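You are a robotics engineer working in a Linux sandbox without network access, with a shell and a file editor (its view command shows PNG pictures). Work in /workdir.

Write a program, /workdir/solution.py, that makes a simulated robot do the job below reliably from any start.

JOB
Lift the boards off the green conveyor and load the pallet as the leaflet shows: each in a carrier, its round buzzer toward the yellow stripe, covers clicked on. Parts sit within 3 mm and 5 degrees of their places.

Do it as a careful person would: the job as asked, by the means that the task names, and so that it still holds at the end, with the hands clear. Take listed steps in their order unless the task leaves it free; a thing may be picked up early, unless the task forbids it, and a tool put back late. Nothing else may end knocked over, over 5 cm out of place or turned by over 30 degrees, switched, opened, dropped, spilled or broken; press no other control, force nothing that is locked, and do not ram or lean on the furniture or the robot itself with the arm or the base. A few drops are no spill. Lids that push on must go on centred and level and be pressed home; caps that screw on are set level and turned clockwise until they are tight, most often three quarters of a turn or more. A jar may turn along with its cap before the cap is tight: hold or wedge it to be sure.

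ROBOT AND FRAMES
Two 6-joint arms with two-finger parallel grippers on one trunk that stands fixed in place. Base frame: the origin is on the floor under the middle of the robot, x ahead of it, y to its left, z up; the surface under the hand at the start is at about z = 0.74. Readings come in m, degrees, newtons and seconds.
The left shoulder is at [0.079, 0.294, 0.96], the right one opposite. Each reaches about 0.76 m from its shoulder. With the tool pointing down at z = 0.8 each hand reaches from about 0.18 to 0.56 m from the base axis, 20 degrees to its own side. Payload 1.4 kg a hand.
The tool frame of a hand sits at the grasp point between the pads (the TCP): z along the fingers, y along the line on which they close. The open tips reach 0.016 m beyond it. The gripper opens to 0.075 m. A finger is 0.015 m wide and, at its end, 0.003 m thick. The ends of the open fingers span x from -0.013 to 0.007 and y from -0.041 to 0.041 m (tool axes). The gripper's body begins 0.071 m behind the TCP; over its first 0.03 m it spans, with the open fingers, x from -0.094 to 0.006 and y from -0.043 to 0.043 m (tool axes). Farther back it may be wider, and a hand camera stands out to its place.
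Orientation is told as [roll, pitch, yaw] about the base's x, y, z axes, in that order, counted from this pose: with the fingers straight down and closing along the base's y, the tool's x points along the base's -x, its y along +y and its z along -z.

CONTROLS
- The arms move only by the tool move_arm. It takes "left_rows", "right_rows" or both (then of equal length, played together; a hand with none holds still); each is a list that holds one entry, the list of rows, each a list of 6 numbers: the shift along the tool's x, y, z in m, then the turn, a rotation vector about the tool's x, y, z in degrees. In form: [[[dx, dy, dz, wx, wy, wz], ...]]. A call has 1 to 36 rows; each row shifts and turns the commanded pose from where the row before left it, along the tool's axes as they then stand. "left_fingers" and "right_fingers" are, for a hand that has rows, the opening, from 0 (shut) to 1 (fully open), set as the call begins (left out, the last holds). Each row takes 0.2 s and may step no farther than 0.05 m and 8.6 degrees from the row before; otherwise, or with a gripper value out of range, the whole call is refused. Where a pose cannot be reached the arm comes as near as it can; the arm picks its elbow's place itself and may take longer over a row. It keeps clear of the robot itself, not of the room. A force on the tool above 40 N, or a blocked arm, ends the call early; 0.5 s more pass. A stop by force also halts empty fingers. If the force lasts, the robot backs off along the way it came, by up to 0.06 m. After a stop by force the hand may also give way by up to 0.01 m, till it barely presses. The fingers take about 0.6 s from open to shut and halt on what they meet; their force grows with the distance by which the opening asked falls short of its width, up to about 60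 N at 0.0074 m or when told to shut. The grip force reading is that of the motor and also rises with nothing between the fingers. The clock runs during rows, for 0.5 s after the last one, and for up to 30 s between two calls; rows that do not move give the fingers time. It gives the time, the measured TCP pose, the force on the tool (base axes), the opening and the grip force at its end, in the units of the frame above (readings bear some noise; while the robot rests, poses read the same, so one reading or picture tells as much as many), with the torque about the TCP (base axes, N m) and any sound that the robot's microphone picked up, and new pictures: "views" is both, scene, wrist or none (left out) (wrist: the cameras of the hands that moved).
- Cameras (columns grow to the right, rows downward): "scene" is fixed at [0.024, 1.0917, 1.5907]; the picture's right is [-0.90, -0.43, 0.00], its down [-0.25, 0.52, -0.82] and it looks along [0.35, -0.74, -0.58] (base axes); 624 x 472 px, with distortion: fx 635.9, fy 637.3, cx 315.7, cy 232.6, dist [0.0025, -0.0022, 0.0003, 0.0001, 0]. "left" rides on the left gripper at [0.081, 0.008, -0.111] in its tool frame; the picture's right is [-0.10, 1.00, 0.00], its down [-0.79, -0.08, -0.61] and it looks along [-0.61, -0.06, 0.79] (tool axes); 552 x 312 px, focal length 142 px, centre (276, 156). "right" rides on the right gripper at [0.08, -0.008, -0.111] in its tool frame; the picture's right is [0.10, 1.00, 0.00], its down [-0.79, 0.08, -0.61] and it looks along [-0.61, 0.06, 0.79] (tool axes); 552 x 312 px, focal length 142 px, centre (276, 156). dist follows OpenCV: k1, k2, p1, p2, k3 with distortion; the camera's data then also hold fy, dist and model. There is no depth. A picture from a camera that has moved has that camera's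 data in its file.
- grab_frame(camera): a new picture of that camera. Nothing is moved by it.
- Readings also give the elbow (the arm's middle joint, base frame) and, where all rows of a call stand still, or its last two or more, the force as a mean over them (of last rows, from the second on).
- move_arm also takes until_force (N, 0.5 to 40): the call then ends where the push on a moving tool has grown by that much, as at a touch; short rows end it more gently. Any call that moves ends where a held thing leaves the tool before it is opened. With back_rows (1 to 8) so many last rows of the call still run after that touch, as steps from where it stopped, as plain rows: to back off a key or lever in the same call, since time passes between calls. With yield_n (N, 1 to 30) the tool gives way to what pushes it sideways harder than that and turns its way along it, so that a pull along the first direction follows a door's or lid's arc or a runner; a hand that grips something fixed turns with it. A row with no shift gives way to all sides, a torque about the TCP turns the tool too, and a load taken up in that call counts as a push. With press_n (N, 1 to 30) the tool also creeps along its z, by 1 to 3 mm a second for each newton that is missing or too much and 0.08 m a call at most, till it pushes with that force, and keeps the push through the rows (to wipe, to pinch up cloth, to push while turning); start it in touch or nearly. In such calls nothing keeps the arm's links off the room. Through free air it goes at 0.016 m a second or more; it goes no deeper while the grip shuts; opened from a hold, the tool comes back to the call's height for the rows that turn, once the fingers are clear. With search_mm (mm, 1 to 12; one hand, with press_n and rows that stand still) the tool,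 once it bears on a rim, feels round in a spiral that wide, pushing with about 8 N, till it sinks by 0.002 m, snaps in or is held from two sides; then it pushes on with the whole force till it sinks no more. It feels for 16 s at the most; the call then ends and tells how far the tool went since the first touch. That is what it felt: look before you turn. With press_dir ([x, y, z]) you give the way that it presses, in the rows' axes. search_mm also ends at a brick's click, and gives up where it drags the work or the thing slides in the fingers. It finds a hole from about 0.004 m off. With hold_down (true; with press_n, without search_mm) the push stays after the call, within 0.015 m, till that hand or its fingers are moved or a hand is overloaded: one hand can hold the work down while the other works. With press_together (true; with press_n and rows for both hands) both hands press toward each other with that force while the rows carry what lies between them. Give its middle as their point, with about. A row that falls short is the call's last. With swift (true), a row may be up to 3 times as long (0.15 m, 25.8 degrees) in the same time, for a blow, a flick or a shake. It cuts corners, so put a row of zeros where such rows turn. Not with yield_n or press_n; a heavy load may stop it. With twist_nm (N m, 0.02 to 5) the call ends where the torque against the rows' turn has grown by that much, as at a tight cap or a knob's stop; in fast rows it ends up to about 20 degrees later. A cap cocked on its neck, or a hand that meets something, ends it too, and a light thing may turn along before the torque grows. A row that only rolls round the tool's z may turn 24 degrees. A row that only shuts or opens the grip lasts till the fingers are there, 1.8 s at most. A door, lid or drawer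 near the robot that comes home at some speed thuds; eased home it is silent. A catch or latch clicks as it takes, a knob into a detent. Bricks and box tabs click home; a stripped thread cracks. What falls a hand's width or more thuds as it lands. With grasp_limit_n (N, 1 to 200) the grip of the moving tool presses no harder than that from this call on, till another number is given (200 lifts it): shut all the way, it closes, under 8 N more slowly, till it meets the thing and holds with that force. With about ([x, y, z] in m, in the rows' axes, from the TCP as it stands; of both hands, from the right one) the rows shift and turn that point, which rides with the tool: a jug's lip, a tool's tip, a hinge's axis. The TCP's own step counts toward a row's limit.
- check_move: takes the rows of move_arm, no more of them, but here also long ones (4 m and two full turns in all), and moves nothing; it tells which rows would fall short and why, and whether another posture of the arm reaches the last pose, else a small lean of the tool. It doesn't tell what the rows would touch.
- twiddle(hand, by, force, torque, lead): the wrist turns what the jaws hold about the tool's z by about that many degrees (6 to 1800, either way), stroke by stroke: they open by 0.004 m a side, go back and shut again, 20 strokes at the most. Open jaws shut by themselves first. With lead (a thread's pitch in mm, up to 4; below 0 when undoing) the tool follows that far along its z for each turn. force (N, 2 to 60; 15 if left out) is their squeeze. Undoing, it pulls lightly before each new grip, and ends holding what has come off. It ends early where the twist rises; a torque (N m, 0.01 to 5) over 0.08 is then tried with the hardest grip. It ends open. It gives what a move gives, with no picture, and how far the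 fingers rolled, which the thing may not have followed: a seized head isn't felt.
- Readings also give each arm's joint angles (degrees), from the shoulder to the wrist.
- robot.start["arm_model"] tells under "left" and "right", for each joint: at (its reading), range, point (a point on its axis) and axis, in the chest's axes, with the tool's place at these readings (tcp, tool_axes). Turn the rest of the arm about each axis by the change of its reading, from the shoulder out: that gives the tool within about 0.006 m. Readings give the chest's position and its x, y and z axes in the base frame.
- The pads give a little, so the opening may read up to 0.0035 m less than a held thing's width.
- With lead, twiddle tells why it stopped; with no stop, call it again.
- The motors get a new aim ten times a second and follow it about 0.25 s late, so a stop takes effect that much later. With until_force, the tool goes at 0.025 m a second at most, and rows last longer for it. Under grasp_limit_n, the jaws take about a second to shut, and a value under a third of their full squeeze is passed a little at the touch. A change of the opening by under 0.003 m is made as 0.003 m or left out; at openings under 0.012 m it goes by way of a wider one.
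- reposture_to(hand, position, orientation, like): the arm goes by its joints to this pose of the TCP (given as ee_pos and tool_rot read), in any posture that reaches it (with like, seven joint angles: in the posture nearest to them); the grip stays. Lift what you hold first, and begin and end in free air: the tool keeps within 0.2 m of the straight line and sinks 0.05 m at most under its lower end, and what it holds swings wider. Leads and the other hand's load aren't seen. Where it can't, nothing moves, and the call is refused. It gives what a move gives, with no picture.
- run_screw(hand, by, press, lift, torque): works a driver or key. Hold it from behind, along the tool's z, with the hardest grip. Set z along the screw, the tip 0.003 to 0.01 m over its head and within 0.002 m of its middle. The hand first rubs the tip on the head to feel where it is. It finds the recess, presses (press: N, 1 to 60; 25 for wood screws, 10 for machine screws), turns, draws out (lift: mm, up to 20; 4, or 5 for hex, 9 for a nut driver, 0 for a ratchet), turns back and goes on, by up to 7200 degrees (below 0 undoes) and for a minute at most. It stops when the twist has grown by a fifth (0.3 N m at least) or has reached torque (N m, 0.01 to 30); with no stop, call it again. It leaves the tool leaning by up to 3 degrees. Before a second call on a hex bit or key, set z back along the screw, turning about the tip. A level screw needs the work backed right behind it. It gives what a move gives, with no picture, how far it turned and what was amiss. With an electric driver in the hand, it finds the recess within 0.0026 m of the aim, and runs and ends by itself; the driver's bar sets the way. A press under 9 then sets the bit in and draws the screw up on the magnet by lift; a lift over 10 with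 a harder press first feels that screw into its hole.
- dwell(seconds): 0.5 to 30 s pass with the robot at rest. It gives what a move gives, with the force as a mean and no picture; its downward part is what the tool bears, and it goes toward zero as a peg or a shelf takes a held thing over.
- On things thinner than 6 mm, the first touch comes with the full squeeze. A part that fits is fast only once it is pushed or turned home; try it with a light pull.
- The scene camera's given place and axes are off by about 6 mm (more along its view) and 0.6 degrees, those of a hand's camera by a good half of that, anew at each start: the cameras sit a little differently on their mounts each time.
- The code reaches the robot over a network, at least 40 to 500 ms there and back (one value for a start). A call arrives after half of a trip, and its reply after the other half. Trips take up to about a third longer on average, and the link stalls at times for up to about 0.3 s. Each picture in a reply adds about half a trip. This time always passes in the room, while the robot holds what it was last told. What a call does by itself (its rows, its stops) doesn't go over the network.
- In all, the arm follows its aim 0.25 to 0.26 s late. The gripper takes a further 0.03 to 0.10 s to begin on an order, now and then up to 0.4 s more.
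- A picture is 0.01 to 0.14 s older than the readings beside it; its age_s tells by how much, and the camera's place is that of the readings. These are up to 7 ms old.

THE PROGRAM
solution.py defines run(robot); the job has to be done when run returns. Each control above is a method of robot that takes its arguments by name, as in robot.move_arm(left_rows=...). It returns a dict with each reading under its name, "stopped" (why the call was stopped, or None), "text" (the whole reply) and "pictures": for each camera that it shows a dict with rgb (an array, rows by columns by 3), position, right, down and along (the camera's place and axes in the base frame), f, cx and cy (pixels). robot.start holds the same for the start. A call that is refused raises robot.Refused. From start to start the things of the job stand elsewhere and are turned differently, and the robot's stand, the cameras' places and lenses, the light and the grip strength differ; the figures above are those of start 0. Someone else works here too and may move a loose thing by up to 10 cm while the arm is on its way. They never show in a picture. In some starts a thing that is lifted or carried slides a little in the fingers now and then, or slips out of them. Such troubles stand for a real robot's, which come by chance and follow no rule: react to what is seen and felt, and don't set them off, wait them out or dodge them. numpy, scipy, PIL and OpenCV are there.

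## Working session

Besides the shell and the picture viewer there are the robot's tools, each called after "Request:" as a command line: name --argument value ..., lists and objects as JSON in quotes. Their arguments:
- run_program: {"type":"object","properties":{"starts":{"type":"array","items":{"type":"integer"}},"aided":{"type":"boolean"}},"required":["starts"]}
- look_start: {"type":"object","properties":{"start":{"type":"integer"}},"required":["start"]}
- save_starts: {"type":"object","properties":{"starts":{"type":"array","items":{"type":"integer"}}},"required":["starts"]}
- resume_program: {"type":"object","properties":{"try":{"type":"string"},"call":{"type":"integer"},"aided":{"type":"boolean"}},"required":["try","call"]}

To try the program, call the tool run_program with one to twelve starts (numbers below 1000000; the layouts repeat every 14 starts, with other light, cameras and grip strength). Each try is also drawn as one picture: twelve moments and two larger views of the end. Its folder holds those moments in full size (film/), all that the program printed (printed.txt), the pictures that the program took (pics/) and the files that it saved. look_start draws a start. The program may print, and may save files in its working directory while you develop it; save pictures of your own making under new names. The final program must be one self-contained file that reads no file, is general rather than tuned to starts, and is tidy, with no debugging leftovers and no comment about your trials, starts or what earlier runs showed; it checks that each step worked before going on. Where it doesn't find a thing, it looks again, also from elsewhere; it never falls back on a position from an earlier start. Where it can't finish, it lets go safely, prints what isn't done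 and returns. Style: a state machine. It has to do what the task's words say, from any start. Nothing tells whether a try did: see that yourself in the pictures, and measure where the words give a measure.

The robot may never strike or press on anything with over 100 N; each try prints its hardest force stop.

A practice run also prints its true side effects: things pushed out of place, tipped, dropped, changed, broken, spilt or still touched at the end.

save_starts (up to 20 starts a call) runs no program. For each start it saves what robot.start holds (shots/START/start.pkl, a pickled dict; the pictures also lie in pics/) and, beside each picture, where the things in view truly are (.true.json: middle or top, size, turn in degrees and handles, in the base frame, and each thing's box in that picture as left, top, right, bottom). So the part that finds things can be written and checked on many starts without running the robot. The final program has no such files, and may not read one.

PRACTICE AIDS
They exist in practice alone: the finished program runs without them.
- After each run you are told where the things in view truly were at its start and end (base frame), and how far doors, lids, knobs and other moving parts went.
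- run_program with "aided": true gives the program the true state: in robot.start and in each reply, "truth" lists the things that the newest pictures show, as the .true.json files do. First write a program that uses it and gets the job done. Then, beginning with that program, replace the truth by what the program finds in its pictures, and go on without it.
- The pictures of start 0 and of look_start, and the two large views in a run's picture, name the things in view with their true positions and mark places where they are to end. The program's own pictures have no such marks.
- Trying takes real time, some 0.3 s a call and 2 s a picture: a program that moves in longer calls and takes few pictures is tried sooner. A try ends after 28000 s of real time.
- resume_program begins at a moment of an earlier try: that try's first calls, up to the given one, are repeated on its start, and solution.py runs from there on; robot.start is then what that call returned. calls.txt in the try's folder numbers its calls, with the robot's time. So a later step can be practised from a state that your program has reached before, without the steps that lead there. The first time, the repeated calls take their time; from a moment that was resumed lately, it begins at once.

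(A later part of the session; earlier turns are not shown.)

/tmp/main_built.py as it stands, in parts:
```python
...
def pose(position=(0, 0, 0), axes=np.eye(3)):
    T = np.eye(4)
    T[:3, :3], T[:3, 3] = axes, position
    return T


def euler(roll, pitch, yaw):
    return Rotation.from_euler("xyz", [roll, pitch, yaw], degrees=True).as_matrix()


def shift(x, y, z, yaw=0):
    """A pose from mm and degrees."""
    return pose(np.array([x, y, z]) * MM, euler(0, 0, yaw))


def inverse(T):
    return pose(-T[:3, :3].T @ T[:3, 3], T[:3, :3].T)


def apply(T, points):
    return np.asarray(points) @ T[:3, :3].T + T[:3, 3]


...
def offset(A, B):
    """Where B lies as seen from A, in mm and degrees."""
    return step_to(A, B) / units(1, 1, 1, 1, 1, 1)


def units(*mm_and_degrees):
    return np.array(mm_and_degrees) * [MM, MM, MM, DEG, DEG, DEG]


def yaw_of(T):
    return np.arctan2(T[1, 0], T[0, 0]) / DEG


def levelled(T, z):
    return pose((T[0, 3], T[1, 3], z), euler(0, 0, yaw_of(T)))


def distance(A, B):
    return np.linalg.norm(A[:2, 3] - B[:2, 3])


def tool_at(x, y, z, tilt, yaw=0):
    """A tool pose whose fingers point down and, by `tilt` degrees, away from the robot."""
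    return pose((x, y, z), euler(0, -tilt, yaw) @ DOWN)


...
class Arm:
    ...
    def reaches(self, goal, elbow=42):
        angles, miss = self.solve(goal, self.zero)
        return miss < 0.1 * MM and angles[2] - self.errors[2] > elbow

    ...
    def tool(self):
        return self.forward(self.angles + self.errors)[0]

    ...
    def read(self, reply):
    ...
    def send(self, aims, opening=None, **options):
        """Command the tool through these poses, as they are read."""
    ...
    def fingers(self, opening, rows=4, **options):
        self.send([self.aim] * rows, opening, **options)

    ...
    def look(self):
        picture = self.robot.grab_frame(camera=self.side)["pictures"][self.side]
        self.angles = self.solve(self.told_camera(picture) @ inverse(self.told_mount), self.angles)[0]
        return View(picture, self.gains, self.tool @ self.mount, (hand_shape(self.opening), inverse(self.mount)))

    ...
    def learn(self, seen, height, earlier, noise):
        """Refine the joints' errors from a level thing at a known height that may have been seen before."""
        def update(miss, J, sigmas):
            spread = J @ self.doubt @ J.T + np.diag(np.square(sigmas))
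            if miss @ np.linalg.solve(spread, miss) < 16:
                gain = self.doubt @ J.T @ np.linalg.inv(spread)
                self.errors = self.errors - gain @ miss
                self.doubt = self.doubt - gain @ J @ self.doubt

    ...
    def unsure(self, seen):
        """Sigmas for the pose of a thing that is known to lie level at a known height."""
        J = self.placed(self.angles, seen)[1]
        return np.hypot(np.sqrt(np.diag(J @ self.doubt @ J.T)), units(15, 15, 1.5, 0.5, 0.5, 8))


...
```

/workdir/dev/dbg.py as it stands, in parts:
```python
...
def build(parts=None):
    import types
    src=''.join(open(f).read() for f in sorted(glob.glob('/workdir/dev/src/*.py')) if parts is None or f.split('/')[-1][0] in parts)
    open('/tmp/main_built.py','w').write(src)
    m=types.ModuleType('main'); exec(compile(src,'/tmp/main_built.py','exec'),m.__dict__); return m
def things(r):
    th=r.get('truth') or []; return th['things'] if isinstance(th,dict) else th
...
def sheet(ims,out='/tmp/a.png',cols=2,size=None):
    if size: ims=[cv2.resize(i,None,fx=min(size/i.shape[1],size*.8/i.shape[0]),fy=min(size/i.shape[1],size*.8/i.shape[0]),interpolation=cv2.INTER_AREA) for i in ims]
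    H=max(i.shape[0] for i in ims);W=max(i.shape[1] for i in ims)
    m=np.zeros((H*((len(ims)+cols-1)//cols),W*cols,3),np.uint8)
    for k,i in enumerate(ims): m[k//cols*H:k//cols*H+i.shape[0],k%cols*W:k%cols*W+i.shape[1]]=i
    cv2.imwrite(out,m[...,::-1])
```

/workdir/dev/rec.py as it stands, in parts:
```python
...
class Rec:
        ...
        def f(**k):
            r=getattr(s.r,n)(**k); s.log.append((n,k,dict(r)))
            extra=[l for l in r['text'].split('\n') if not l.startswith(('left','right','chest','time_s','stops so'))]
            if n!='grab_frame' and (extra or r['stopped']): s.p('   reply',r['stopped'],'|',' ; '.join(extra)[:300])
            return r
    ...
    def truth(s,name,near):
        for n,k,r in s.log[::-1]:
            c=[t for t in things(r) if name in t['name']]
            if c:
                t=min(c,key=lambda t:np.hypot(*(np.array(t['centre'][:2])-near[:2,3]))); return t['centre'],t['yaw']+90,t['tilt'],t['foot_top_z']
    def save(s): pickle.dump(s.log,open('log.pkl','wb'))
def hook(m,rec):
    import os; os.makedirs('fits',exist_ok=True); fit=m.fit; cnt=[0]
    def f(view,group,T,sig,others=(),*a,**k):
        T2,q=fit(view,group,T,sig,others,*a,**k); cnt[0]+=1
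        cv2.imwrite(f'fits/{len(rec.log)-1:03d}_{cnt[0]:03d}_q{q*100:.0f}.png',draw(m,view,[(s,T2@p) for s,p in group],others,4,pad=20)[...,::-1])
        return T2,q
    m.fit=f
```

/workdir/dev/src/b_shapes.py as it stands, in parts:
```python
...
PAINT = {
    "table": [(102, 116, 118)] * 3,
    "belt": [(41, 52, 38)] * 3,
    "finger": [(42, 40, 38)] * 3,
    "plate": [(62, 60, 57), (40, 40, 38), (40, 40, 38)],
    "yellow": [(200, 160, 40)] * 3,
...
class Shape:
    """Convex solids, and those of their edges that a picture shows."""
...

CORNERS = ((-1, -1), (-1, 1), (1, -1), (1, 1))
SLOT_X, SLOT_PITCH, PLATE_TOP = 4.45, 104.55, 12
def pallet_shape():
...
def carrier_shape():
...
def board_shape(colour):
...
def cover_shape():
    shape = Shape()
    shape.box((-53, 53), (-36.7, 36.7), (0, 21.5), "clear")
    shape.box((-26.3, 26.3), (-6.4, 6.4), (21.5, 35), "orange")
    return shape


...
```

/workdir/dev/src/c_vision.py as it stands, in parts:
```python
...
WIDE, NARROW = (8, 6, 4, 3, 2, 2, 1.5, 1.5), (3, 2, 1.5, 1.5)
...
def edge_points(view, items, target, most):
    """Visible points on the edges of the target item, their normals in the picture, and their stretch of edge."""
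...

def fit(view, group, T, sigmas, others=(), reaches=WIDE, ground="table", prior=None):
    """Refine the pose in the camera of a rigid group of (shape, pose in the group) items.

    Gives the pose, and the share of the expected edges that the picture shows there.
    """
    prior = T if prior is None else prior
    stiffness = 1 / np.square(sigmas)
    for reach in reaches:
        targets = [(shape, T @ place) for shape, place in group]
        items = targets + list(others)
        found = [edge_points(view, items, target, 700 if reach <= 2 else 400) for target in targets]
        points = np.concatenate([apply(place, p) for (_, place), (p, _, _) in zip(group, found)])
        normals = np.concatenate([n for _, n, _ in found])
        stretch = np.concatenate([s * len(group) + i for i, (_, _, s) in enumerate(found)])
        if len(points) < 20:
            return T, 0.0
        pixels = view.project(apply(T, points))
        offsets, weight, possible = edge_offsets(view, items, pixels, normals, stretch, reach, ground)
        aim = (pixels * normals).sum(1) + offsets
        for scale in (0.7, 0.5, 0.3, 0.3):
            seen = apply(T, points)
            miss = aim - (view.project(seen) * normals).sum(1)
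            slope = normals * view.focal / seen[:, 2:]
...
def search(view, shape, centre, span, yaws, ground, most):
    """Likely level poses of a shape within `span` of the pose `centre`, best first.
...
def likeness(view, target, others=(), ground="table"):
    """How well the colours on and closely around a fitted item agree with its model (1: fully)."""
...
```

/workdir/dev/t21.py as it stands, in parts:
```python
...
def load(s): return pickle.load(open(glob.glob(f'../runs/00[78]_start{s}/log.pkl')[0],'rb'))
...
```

View /workdir/start0/pics/000_scene.png

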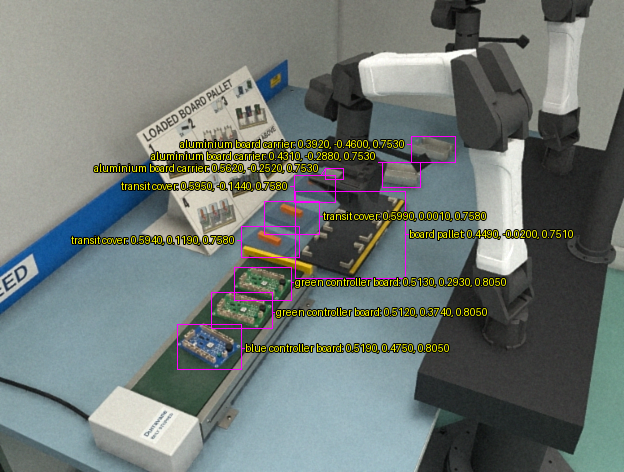

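```bash
cd /workdir/dev; python - <<'E'
import re
s=open('src/b_shapes.py').read()
s=s.replace('''CORNERS = ((-1''','''def joined(items):
    """One shape from several (shape, pose) items."""
    whole = Shape()
    for shape, T in items:
        whole.edges = np.r_[whole.edges, apply(T, shape.edges)]
        whole.solids += [(planes @ inverse(T), apply(T, corners), *looks) for planes, corners, *looks in shape.solids]
    return whole


CORNERS = ((-1''',1)
open('src/b_shapes.py','w').write(s)
s=open('src/c_vision.py').read()
old=s[s.index('def fit(view'):s.index('        if len(points) < 20:')]
new='''def fit(view, shape, T, sigmas, others=(), reaches=WIDE, ground="table"):
    """Refine a shape's pose in the camera.

    Gives the pose, and the share of the expected edges that the picture shows there.
    """
    prior, stiffness = T, 1 / np.square(sigmas)
    for reach in reaches:
        items = [(shape, T), *others]
        points, normals, stretch = edge_points(view, items, items[0], 1000 if reach <= 2 else 500)
'''
s=s.replace(old,new)
open('src/c_vision.py','w').write(s)
s=open('rec.py').read()
s=s.replace("def f(view,group,T,sig","def f(view,shape,T,sig").replace("fit(view,group,T","fit(view,shape,T").replace("[(s,T2@p) for s,p in group]","[(shape,T2)]")
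open('rec.py','w').write(s)
E
cat > src/e_world.py <<'E'
# ---------------------------------------------------------------- the parts

SHAPES = {"pallet": pallet_shape(), "carrier": carrier_shape(), "cover": cover_shape(),
          "green": board_shape("green"), "blue": board_shape("blue")}
TIP = np.array([0.5, 0, 15.8]) * MM


class Part:
    def __init__(self, kind, colour=None, T=None):
        self.kind, self.colour = kind, colour
        self.name = f"{colour} {kind}" if colour else kind
        self.shape = SHAPES[colour or kind]
        self.pose = T
        self.sightings = {}

    @property
    def ground(self):
        return "belt" if self.pose[2, 3] > BELT_Z - 5 * MM else "table"


def grip(x, z, tilt):
    """The tool's pose in a part's frame with the middle of the fingertips' ends at (x, 0, z) mm."""
    axes = euler(0, -tilt, 0) @ DOWN
    return pose(np.array([x, 0, z]) * MM - axes @ TIP, axes)


def calibrate(arm):
    arm.go(tool_at(0.27, arm.sign * 0.32, 0.83, -15), opening=FULL_OPENING, rest=2)
    view = arm.look()
    arm.gains = np.array(PAINT["table"][0]) / np.median(view.rgb[70:125, 170:380], (0, 1))
    view.rgb *= arm.gains
    T, share = fit(view, *view.hand, units(3.5, 3.5, 3.5, 0.3, 0.3, 0.3), reaches=(10, 8) + WIDE)
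    arm.mount = inverse(T)
    return share


def sight(arm, view, part, others=(), span=0.12, yaws=None):
    eye = inverse(view.camera)
    others = [view.hand, *others]
    best = None
    yaws = yaw_of(part.pose) + np.arange(-40, 41, 8) if yaws is None else yaws
    starts = [T for T, _ in search(view, part.shape, part.pose, span, yaws, part.ground, 3)]
    for start in sorted(starts, key=lambda T: distance(T, part.pose)):
        seen, share = fit(view, part.shape, eye @ start, arm.unsure(eye @ start), others, ground=part.ground)
        like = likeness(view, (part.shape, seen), others, part.ground)
        P('    sight', part.name, round(share, 2), round(like, 2), offset(part.pose, view.camera @ seen)) #DBG
        if share > 0.4 and like > 0.4:
            best = seen
            break
    if best is None:
        return None
    noise = units(1.5, 1.5, 1.5, 0.35, 0.35, 0.4) if part.kind == "pallet" else units(2, 2, 2, 0.8, 0.8, 0.8)
    arm.learn(best, part.pose[2, 3], part.sightings.get(arm.side), noise)
    part.sightings[arm.side] = arm.angles, best
    view.camera = arm.tool @ arm.mount
    part.pose = levelled(view.camera @ best, part.pose[2, 3])
    return view.camera @ best


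E
cat > /workdir/solution.py <<'E'
import sys; sys.path.insert(0,'/workdir/dev')
from rec import *
m=build(); globals().update({k:v for k,v in vars(m).items() if k[0]!='_' and k not in('run','fit')})
def run(robot):
    robot=Rec(robot); hook(m,robot); P=robot.p; m.P=P
    try: work(robot,P)
    finally: robot.save()
KIND={'carrier':dict(x=-12,z=12,open=.075,width=68,force=30,top=26,carry=.81,clear=13,seat=12),
      'board':dict(x=-5,z=7.5,open=.066,width=53,force=25,top=11,carry=.85,clear=8,seat=21.6),
      'cover':dict(x=0,z=24,open=.035,width=12,force=200,top=35,carry=.825,clear=16,seat=14.5)}
def work(robot,P):
    L,R=Arm(robot,'left'),Arm(robot,'right')
    park=lambda a:a.go(tool_at(.3,a.sign*.33,.95,0))
    for a in(L,R): park(a)
    pal=Part('pallet',None,shift(430,0,740)); load=[]
    for a in(L,R):
        P('cal',calibrate(a)); g=a.sign
        for T in(tool_at(.407,.02*g,.944,15),tool_at(.42,.12*g,.88,0,-20*g),tool_at(.46,-.03*g,.87,25,10*g)):
            a.go(T,rest=2); s=sight(a,a.look(),pal)
        P('pal',offset(np.eye(4),s),a.errors,robot.truth('pallet',s))
        if a is L: park(a)
    P(robot.check_move(right_rows=[[[0,0,0.001,0,0,0]]])['text'])
    def one(a,part,survey,place):
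        k=KIND[part.kind]
        a.go(pose((*a.tool[:2,3],.92),a.tool[:3,:3]),survey,rest=2,opening=k['open']); v=a.look()
        s=sight(a,v,part,span=.14); P('found',offset(np.eye(4),s),robot.truth(part.colour or part.kind,s))
        tgt=pal.pose@place
        for tilt in range(6,44,2):
            G=grip(k['x'],k['z'],tilt)
            if all(a.reaches(shift(0,0,h)@T@G) for h in(0,50) for T in(part.pose,tgt)): break
        P('tilt',tilt)
        gap=k['top']-k['z']
        a.go(shift(0,0,gap+45)@part.pose@G,rest=2); s=sight(a,a.look(),part,span=.04)
        a.go(shift(0,0,gap+8)@s@G,pace=.012); s=sight(a,a.look(),part,span=.04); P('above',offset(s,a.tool@inverse(G)))
        a.go(s@G,pace=.008); P('down',offset(s,a.tool@inverse(G)))
        a.fingers(0,6,grasp_limit_n=k['force']); P('opening',a.opening)
        v=a.look(); t,q=m.fit(v,part.shape,inverse(v.camera)@s,units(4,4,4,1,1,2),[v.hand],WIDE[2:],part.ground)
        H=a.mount@t; P('held',offset(inverse(G),H),q)
        up=lambda T:pose((*T[:2,3],k['carry']),T[:3,:3])
        a.go(up(a.tool@H)@inverse(H),pace=.015)
        v=a.look(); t,q=m.fit(v,part.shape,inverse(a.mount)@H,units(3,1,3,1,4,1),[v.hand],WIDE[2:],part.ground)
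        H=a.mount@t; P('held',offset(inverse(G),H),q,likeness(v,(part.shape,t),[v.hand],part.ground))
        a.go(up(tgt)@inverse(H),shift(0,0,k['clear']+30)@tgt@inverse(H),rest=2)
        def both(first=False):
            nonlocal H
            v=a.look(); t=inverse(a.mount)@H
            if first: S=sight(a,v,pal,[(part.shape,t)],span=.04)
            else: S=None
            ps=inverse(v.camera)@(S if first else both.S)
            ps,q1=m.fit(v,pal.shape,ps,units(4,4,4,1,1,1),[v.hand,(part.shape,t)],WIDE[2:])
            t,q=m.fit(v,part.shape,t,units(3,1,3,1,4,1),[v.hand,(pal.shape,ps)],WIDE[3:])
            H=a.mount@t; both.S=v.camera@ps
            P('both',offset(ps@place,t),'held',offset(inverse(G),H),round(q1,2),round(q,2),round(likeness(v,(part.shape,t),[v.hand,(pal.shape,ps)]),2),a.force)
            return both.S@place
        T=both(True)
        for h in(k['clear']+10,k['clear']):
            a.go(shift(0,0,h)@T@inverse(H),pace=.008); T=both()
        a.go(shift(0,0,-2)@T@inverse(H),pace=.005); T=both()
        if part.kind=='cover':
            a.send([a.aim]*5,press_n=10,press_dir=(a.tool[:3,:3].T@[0,0,-1]).tolist()); T=both()
            a.send([a.aim]*5,press_n=25,search_mm=4,press_dir=(a.tool[:3,:3].T@[0,0,-1]).tolist()); T=both()
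        a.fingers(k['open'] if part.kind!='board' else .06)
        a.go(shift(0,0,60)@a.tool,pace=.012)
        v=a.look(); ps,q1=m.fit(v,joined([(pal.shape,np.eye(4)),(part.shape,place)]),inverse(v.camera)@both.S,units(4,4,4,1,1,1),[v.hand],WIDE)
        t,q=m.fit(v,part.shape,ps@place,units(3,3,3,2,2,2),[v.hand,(pal.shape,ps)],WIDE[2:])
        P('check',offset(ps@place,t),q1,q,robot.truth(part.colour or part.kind,T),robot.truth('pallet',T))
        pal.shape=joined([(pal.shape,np.eye(4)),(part.shape,inverse(ps)@t)])
        return inverse(ps)@t
    c=one(R,Part('carrier',None,shift(450,-330,740)),tool_at(.367,-.35,1.017,22),shift(SLOT_X,0,12))
    R.go(shift(0,0,60)@R.tool); park(R)
    b=one(L,Part('board','blue',shift(520,470,798)),tool_at(.494,.38,.943,20),c@shift(0,0,21.6))
    one(L,Part('cover',None,shift(600,120,740)),tool_at(.505,.02,.944,30),c@shift(0,0,14.5))
    L.go(shift(0,0,60)@L.tool); park(L)
E
```

```text
(no output)
```

Request:
run_program --starts '[0]' --aided true

```text
start 0: the program ran to its end; ended at 185 s after 94 calls; force stops 0; side effects: none; picture: runs/012_start0/film.png
truly, at the start (base frame, m): board pallet middle [0.449, -0.02, 0.751], turned -91.0 degrees; aluminium board carrier middle [0.562, -0.252, 0.753], turned -84.0 degrees; aluminium board carrier middle [0.431, -0.288, 0.753], turned -82.0 degrees; aluminium board carrier middle [0.392, -0.46, 0.753], turned -100.0 degrees; green controller board middle [0.512, 0.374, 0.805], turned -87.0 degrees; blue controller board middle [0.519, 0.475, 0.805], turned -100.0 degrees; green controller board middle [0.513, 0.293, 0.805], turned -88.0 degrees; transit cover middle [0.594, 0.119, 0.758], turned -98.0 degrees; transit cover middle [0.599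, 0.001, 0.758], turned -98.0 degrees; transit cover middle [0.595, -0.144, 0.758], turned -90.0 degrees
truly, at the end (base frame, m): board pallet middle [0.449, -0.02, 0.751], turned -91.0 degrees; aluminium board carrier middle [0.562, -0.252, 0.753], turned -84.0 degrees; aluminium board carrier middle [0.454, -0.02, 0.766], turned -91.0 degrees; aluminium board carrier middle [0.392, -0.46, 0.753], turned -100.0 degrees; green controller board middle [0.512, 0.374, 0.805], turned -87.0 degrees; blue controller board middle [0.454, -0.02, 0.781], turned -91.0 degrees; green controller board middle [0.513, 0.293, 0.805], turned -88.0 degrees; transit cover middle [0.459, -0.02, 0.793], turned -92.0 degrees; transit cover middle [0.599, 0.001, 0.758], turned -98.0 degrees; transit cover middle [0.595, -0.144, 0.758], turned -90.0 degrees
```

```bash
cd /workdir; cat $(ls -d runs/* | tail -1)/dev.txt
```

```text
[4] cal 0.911863456731144
[6]     sight pallet 0.93 0.97 [ 8.18 -8.27 -7.26  0.87  4.07 -0.24]
[8]     sight pallet 0.92 0.95 [ 0.48  3.87 -0.08  0.92  0.65  0.18]
[10]     sight pallet 0.94 0.95 [ 2.67 -3.18  1.81 -0.14  0.09 -0.16]
[10] pal [469.09 -19.91 740.81  -0.08   0.18  -2.01] [-0.01  0.27 -1.09 -3.29  1.34 -2.21] ([0.449, -0.02, 0.751], -1.0, 0, [0.74, 0.762])
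[13] cal 0.9515920538780976
[15]     sight pallet 0.91 0.96 [-11.85  28.25  11.33   3.81  -4.    -0.3 ]
[17]     sight pallet 0.93 0.95 [ 0.06 -2.63  0.36  0.15  0.02 -0.12]
[19]     sight pallet 0.94 0.83 [-1.06  4.57  2.8   0.41 -0.07 -0.01]
[19] pal [426.65 -16.77 741.55   0.06   0.15  -0.34] [ 0.03  0.59  0.36  4.42 -0.08 -2.16] ([0.449, -0.02, 0.751], -1.0, 0, [0.74, 0.762])
[20]    reply None | every row is in reach
[20] every row is in reach
[22]     sight carrier 0.78 0.83 [-37.61  36.97  -1.82  -0.03  -0.1    8.66]
[22] found [ 413.27 -293.2   738.99   -0.04   -0.14    8.71] ([0.431, -0.288, 0.753], 8.0, 0, [0.74, 0.766])
[22] tilt 6
[24]     sight carrier 0.68 0.81 [-1.43  5.37 -0.98 -0.08 -0.13  0.42]
[26]     sight carrier 0.62 0.72 [ 0.64  0.31 -1.11 -0.2  -0.19 -0.21]
[26] above [ 0.05 -0.32 22.42  0.17  0.13  0.15]
[27] down [ 0.66 -0.14  0.19  0.12  0.02  0.15]
[28] opening 0.0676
[29] held [ 1.48  0.3  -1.62 -0.58 -1.14 -0.53] 0.5291831175847016
[31] held [ 1.54  0.4  -1.9  -0.68 -1.14 -0.35] 0.5615302153161696 0.5676541478395851
[33]     sight pallet 0.94 0.96 [-0.72 -0.78  1.29  0.17  0.36 -0.28]
[33] both [-2.14  3.81 40.88 -0.75 -0.58  0.75] held [ 1.14  0.32 -1.69 -1.2  -1.05 -0.5 ] 0.94 0.58 0.63 [-1.2  0.2 -0.8]
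[35] both [ 0.11  0.28 25.56 -0.55 -0.09 -0.01] held [ 0.78 -0.   -1.11 -1.42 -0.92 -0.54] 0.93 0.61 0.64 [ 0.  -0.2  0.6]
[37] both [-0.34  0.18 13.47 -0.23 -0.06  0.24] held [ 0.7  -0.03 -0.99 -1.49 -0.93 -0.55] 0.93 0.66 0.57 [0.  0.4 0.5]
[39] both [ 1.66  0.16  1.45  0.   -0.66 -0.1 ] held [ 1.16  0.   -1.16 -1.69 -1.41 -0.68] 0.93 0.62 0.61 [-0.5 -0.1  3.9]
[42] check [ 0.24 -0.05  1.12  0.02 -0.93  0.77] 0.865738903997781 0.7645429473350518 ([0.452, -0.02, 0.766], -1.0, 0, [0.753, 0.779]) ([0.449, -0.02, 0.751], -1.0, 0, [0.74, 0.762])
[46]     sight blue board 0.56 0.84 [ 20.12  15.46   1.15   0.22   0.   -11.01]
[46] found [539.56 485.25 798.71   0.17   0.05 -10.96] ([0.519, 0.475, 0.805], -10.0, 0, [0.798, 0.811])
[46] tilt 14
[48]     sight blue board 0.72 0.77 [-2.96 -0.3   0.44  0.01 -0.21  0.08]
[50]     sight blue board 0.63 0.74 [-0.03 -0.18  0.44  0.12 -0.19 -0.02]
[50] above [ 2.34  2.7  17.23  0.33 -0.72  0.01]
[51] down [ 0.96 -0.55 -0.45 -0.1  -0.05  0.02]
[52] opening 0.0528
[53] held [ 0.24 -0.01 -0.08  0.35 -0.2  -0.6 ] 0.6053147870528738
[55] held [-0.2   0.   -0.06  0.61  0.2  -0.62] 0.615591988897612 0.682207517333795
[57]     sight pallet 0.92 0.89 [43.26 -0.06 -0.17 -0.05  0.17 -0.96]
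[57] both [-45.22  -2.83  39.02  -0.06   0.12   0.4 ] held [-0.34 -0.09  0.14  0.53  0.39 -0.74] 0.92 0.67 0.69 [ 0.5 -0.3  1.2]
[59] both [ 0.37  0.65 17.48  0.02  0.16  0.33] held [-0.08 -0.13 -0.09  0.33  0.35 -0.69] 0.92 0.65 0.64 [-3.5  3.  -1.2]
[61] both [0.29 1.01 4.4  0.01 0.2  0.04] held [ 0.07 -0.14 -0.26  0.21  0.29 -0.79] 0.92 0.63 0.67 [-0.2 -0.7  0.9]
[63] both [ 1.69 -0.08  1.14 -0.35 -0.22  0.04] held [ 0.23 -0.15 -0.41  0.12  0.24 -0.79] 0.92 0.65 0.66 [ 0.  -0.6  1. ]
[66] check [ 1.11  0.17 -0.5  -0.41  0.82  0.58] 0.8732823240986394 0.747916194347715 ([0.453, -0.02, 0.781], 0.0, 0, [0.775, 0.788]) ([0.449, -0.02, 0.751], -1.0, 0, [0.74, 0.762])
[68]     sight cover 0.68 0.95 [17.58  5.96 -0.58 -0.03  0.05 -8.45]
[68] found [617.72 125.95 739.63  -0.03   0.02  -8.46] ([0.594, 0.119, 0.758], -8.0, 0, [0.74, 0.776])
[68] tilt 28
[70]     sight cover 0.64 0.94 [-0.94  0.14 -1.48  0.13 -0.02 -0.09]
[72]     sight cover 0.65 0.91 [-0.96 -0.33 -1.1   0.18 -0.05  0.07]
[72] above [ 1.07  1.29 22.42 -0.11  0.06  0.03]
[73] down [ 0.57 -0.03  2.79  0.   -0.16 -0.06]
[74] opening 0.013
[75] held [-0.47  0.23 -2.75  0.16  0.37  0.23] 0.6724777541853812
[77] held [-0.81  0.04 -2.77  0.77 -0.    0.13] 0.636977614614909 0.8558984669070666
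[79]     sight pallet 0.9 0.94 [ 0.03  0.65  1.5  -0.03  0.02  0.17]
[79] both [-4.73  1.71 38.18  0.4  -0.59  0.05] held [-0.58 -0.19 -1.56  0.45 -1.36  0.34] 0.9 0.66 0.81 [-0.4 -0.4  0.8]
[81] both [-1.63  3.28 23.76  0.76  0.23  0.27] held [-0.45  0.07 -1.4   0.53 -1.44  0.67] 0.88 0.66 0.77 [-2.4  1.7 -0.7]
[83] both [ 0.04 -0.68 16.3  -0.02 -0.15 -0.09] held [-0.65  0.02 -1.44  0.6  -1.56  0.58] 0.88 0.7 0.75 [-0.5  0.8  0.8]
[85] both [ 3.26 -2.22 11.51 -0.14 -0.82 -0.22] held [-0.59  0.03 -1.42  0.78 -1.46  0.54] 0.87 0.71 0.72 [-2.1 -0.2  7.1]
[87] both [ 3.47 -2.19 11.44 -0.07 -0.77 -0.3 ] held [-0.66  0.08 -1.44  0.87 -1.34  0.57] 0.85 0.71 0.72 [-1.3  0.5  8.7]
[88]    reply None | the left tool went since the first touch: [0.0016, -0.0009, -0.0006]
[89] both [ 5.37 -3.61 11.4  -0.52 -0.96 -1.9 ] held [-1.6   0.25 -0.99  1.1   0.18 -0.11] 0.84 0.57 0.69 [-5.8  1.5 10.2]
[92] check [-3.1  -0.14  5.64 -1.76  0.01  0.36] 0.8170052761539363 0.49005581363856704 ([0.459, -0.02, 0.793], -2.0, 4, [0.771, 0.815]) ([0.449, -0.02, 0.751], -1.0, 0, [0.74, 0.762])
```

```bash
cd /workdir/runs/012_start0; ls fits | tr '\n' ' '; ls pics | tail -8; python - <<'E'
import sys; sys.path.insert(0,'/workdir/dev')
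from dbg import *
fs=sorted(glob.glob('fits/*'))
sel=[f for f in fs if f[5:8] in('075','083','085','092')]
print(sel)
sheet([cv2.imread(f)[...,::-1] for f in [sel[0],sel[2],sel[4],sel[6]]],size=700)
E
```

```text
004_001_q91.png 006_002_q93.png 008_003_q92.png 010_004_q94.png 013_005_q95.png 015_006_q91.png 017_007_q93.png 019_008_q94.png 022_009_q78.png 024_010_q68.png 026_011_q62.png 029_012_q53.png 031_013_q56.png 033_014_q94.png 033_015_q94.png 033_016_q58.png 035_017_q93.png 035_018_q61.png 037_019_q93.png 037_020_q66.png 039_021_q93.png 039_022_q62.png 042_023_q87.png 042_024_q76.png 046_025_q56.png 048_026_q72.png 050_027_q63.png 053_028_q61.png 055_029_q62.png 057_030_q92.png 057_031_q92.png 057_032_q67.png 059_033_q92.png 059_034_q65.png 061_035_q92.png 061_036_q63.png 063_037_q92.png 063_038_q65.png 066_039_q87.png 066_040_q75.png 068_041_q68.png 070_042_q64.png 072_043_q65.png 075_044_q67.png 077_045_q64.png 079_046_q90.png 079_047_q90.png 079_048_q66.png 081_049_q88.png 081_050_q66.png 083_051_q88.png 083_052_q70.png 085_053_q87.png 085_054_q71.png 087_055_q85.png 087_056_q71.png 089_057_q84.png 089_058_q57.png 092_059_q82.png 092_060_q49.png 106_left.json
106_left.png
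109_left.json
109_left.png
112_left.json
112_left.png
115_left.json
115_left.png
['fits/075_044_q67.png', 'fits/083_051_q88.png', 'fits/083_052_q70.png', 'fits/085_053_q87.png', 'fits/085_054_q71.png', 'fits/092_059_q82.png', 'fits/092_060_q49.png']
```

View /tmp/a.png

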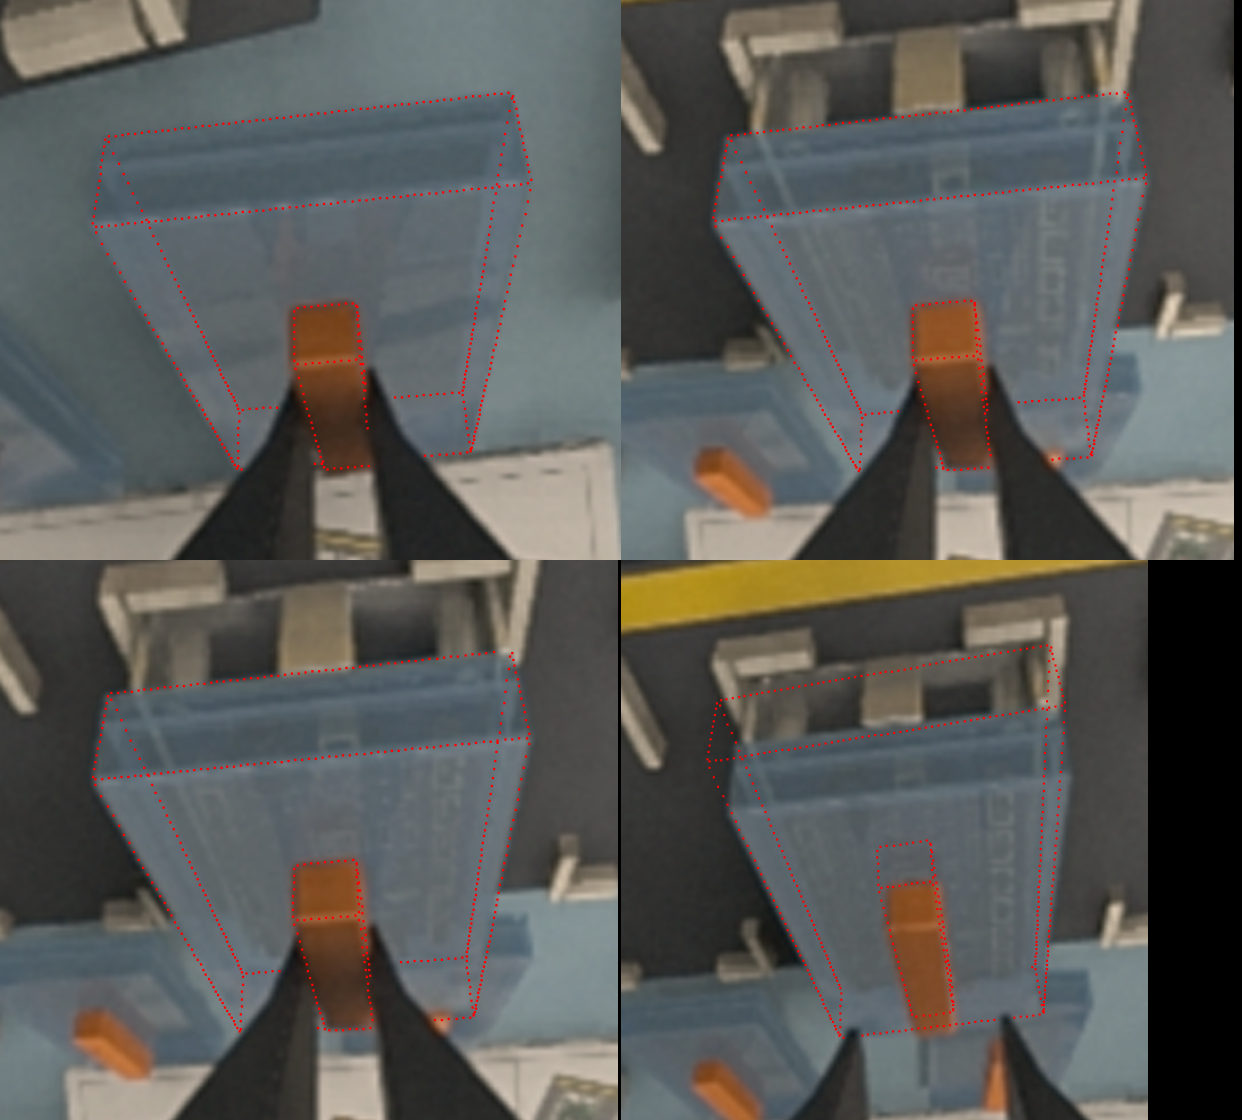

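```bash
cd /workdir/runs/012_start0; python - <<'E'
import sys; sys.path.insert(0,'/workdir/dev')
from dbg import *
log=pickle.load(open('log.pkl','rb'))
for i in (66,68,85,92):
    print(i,[ (t['name'],t['centre'],t['size'],t['foot_top_z'],{k:v for k,v in t.items() if k not in('name','centre','size','foot_top_z','box')}) for t in things(log[i][2]) if 'cover' in t['name']][:1])
ims=[]
for i in (72,75,77,92):
    im=log[i][2]['pictures']['left']['rgb'][60:220,190:370].astype(np.float32)
    im=cv2.resize(im,None,fx=4.5,fy=4.5,interpolation=cv2.INTER_CUBIC)
    lo,hi=np.percentile(im,(8,92)); ims.append(((im-lo)/(hi-lo)*255).clip(0,255).astype(np.uint8))
sheet(ims)
E
```

```text
66 [('transit cover', [0.594, 0.119, 0.758], [0.073, 0.106, 0.036], [0.74, 0.776], {'yaw': -98.0, 'tilt': 0})]
68 [('transit cover', [0.594, 0.119, 0.758], [0.073, 0.106, 0.036], [0.74, 0.776], {'yaw': -98.0, 'tilt': 0})]
85 [('transit cover', [0.455, -0.023, 0.797], [0.073, 0.106, 0.036], [0.779, 0.816], {'yaw': -91.0, 'tilt': 1})]
92 [('transit cover', [0.459, -0.02, 0.793], [0.073, 0.106, 0.036], [0.771, 0.815], {'yaw': -92.0, 'tilt': 4})]
```

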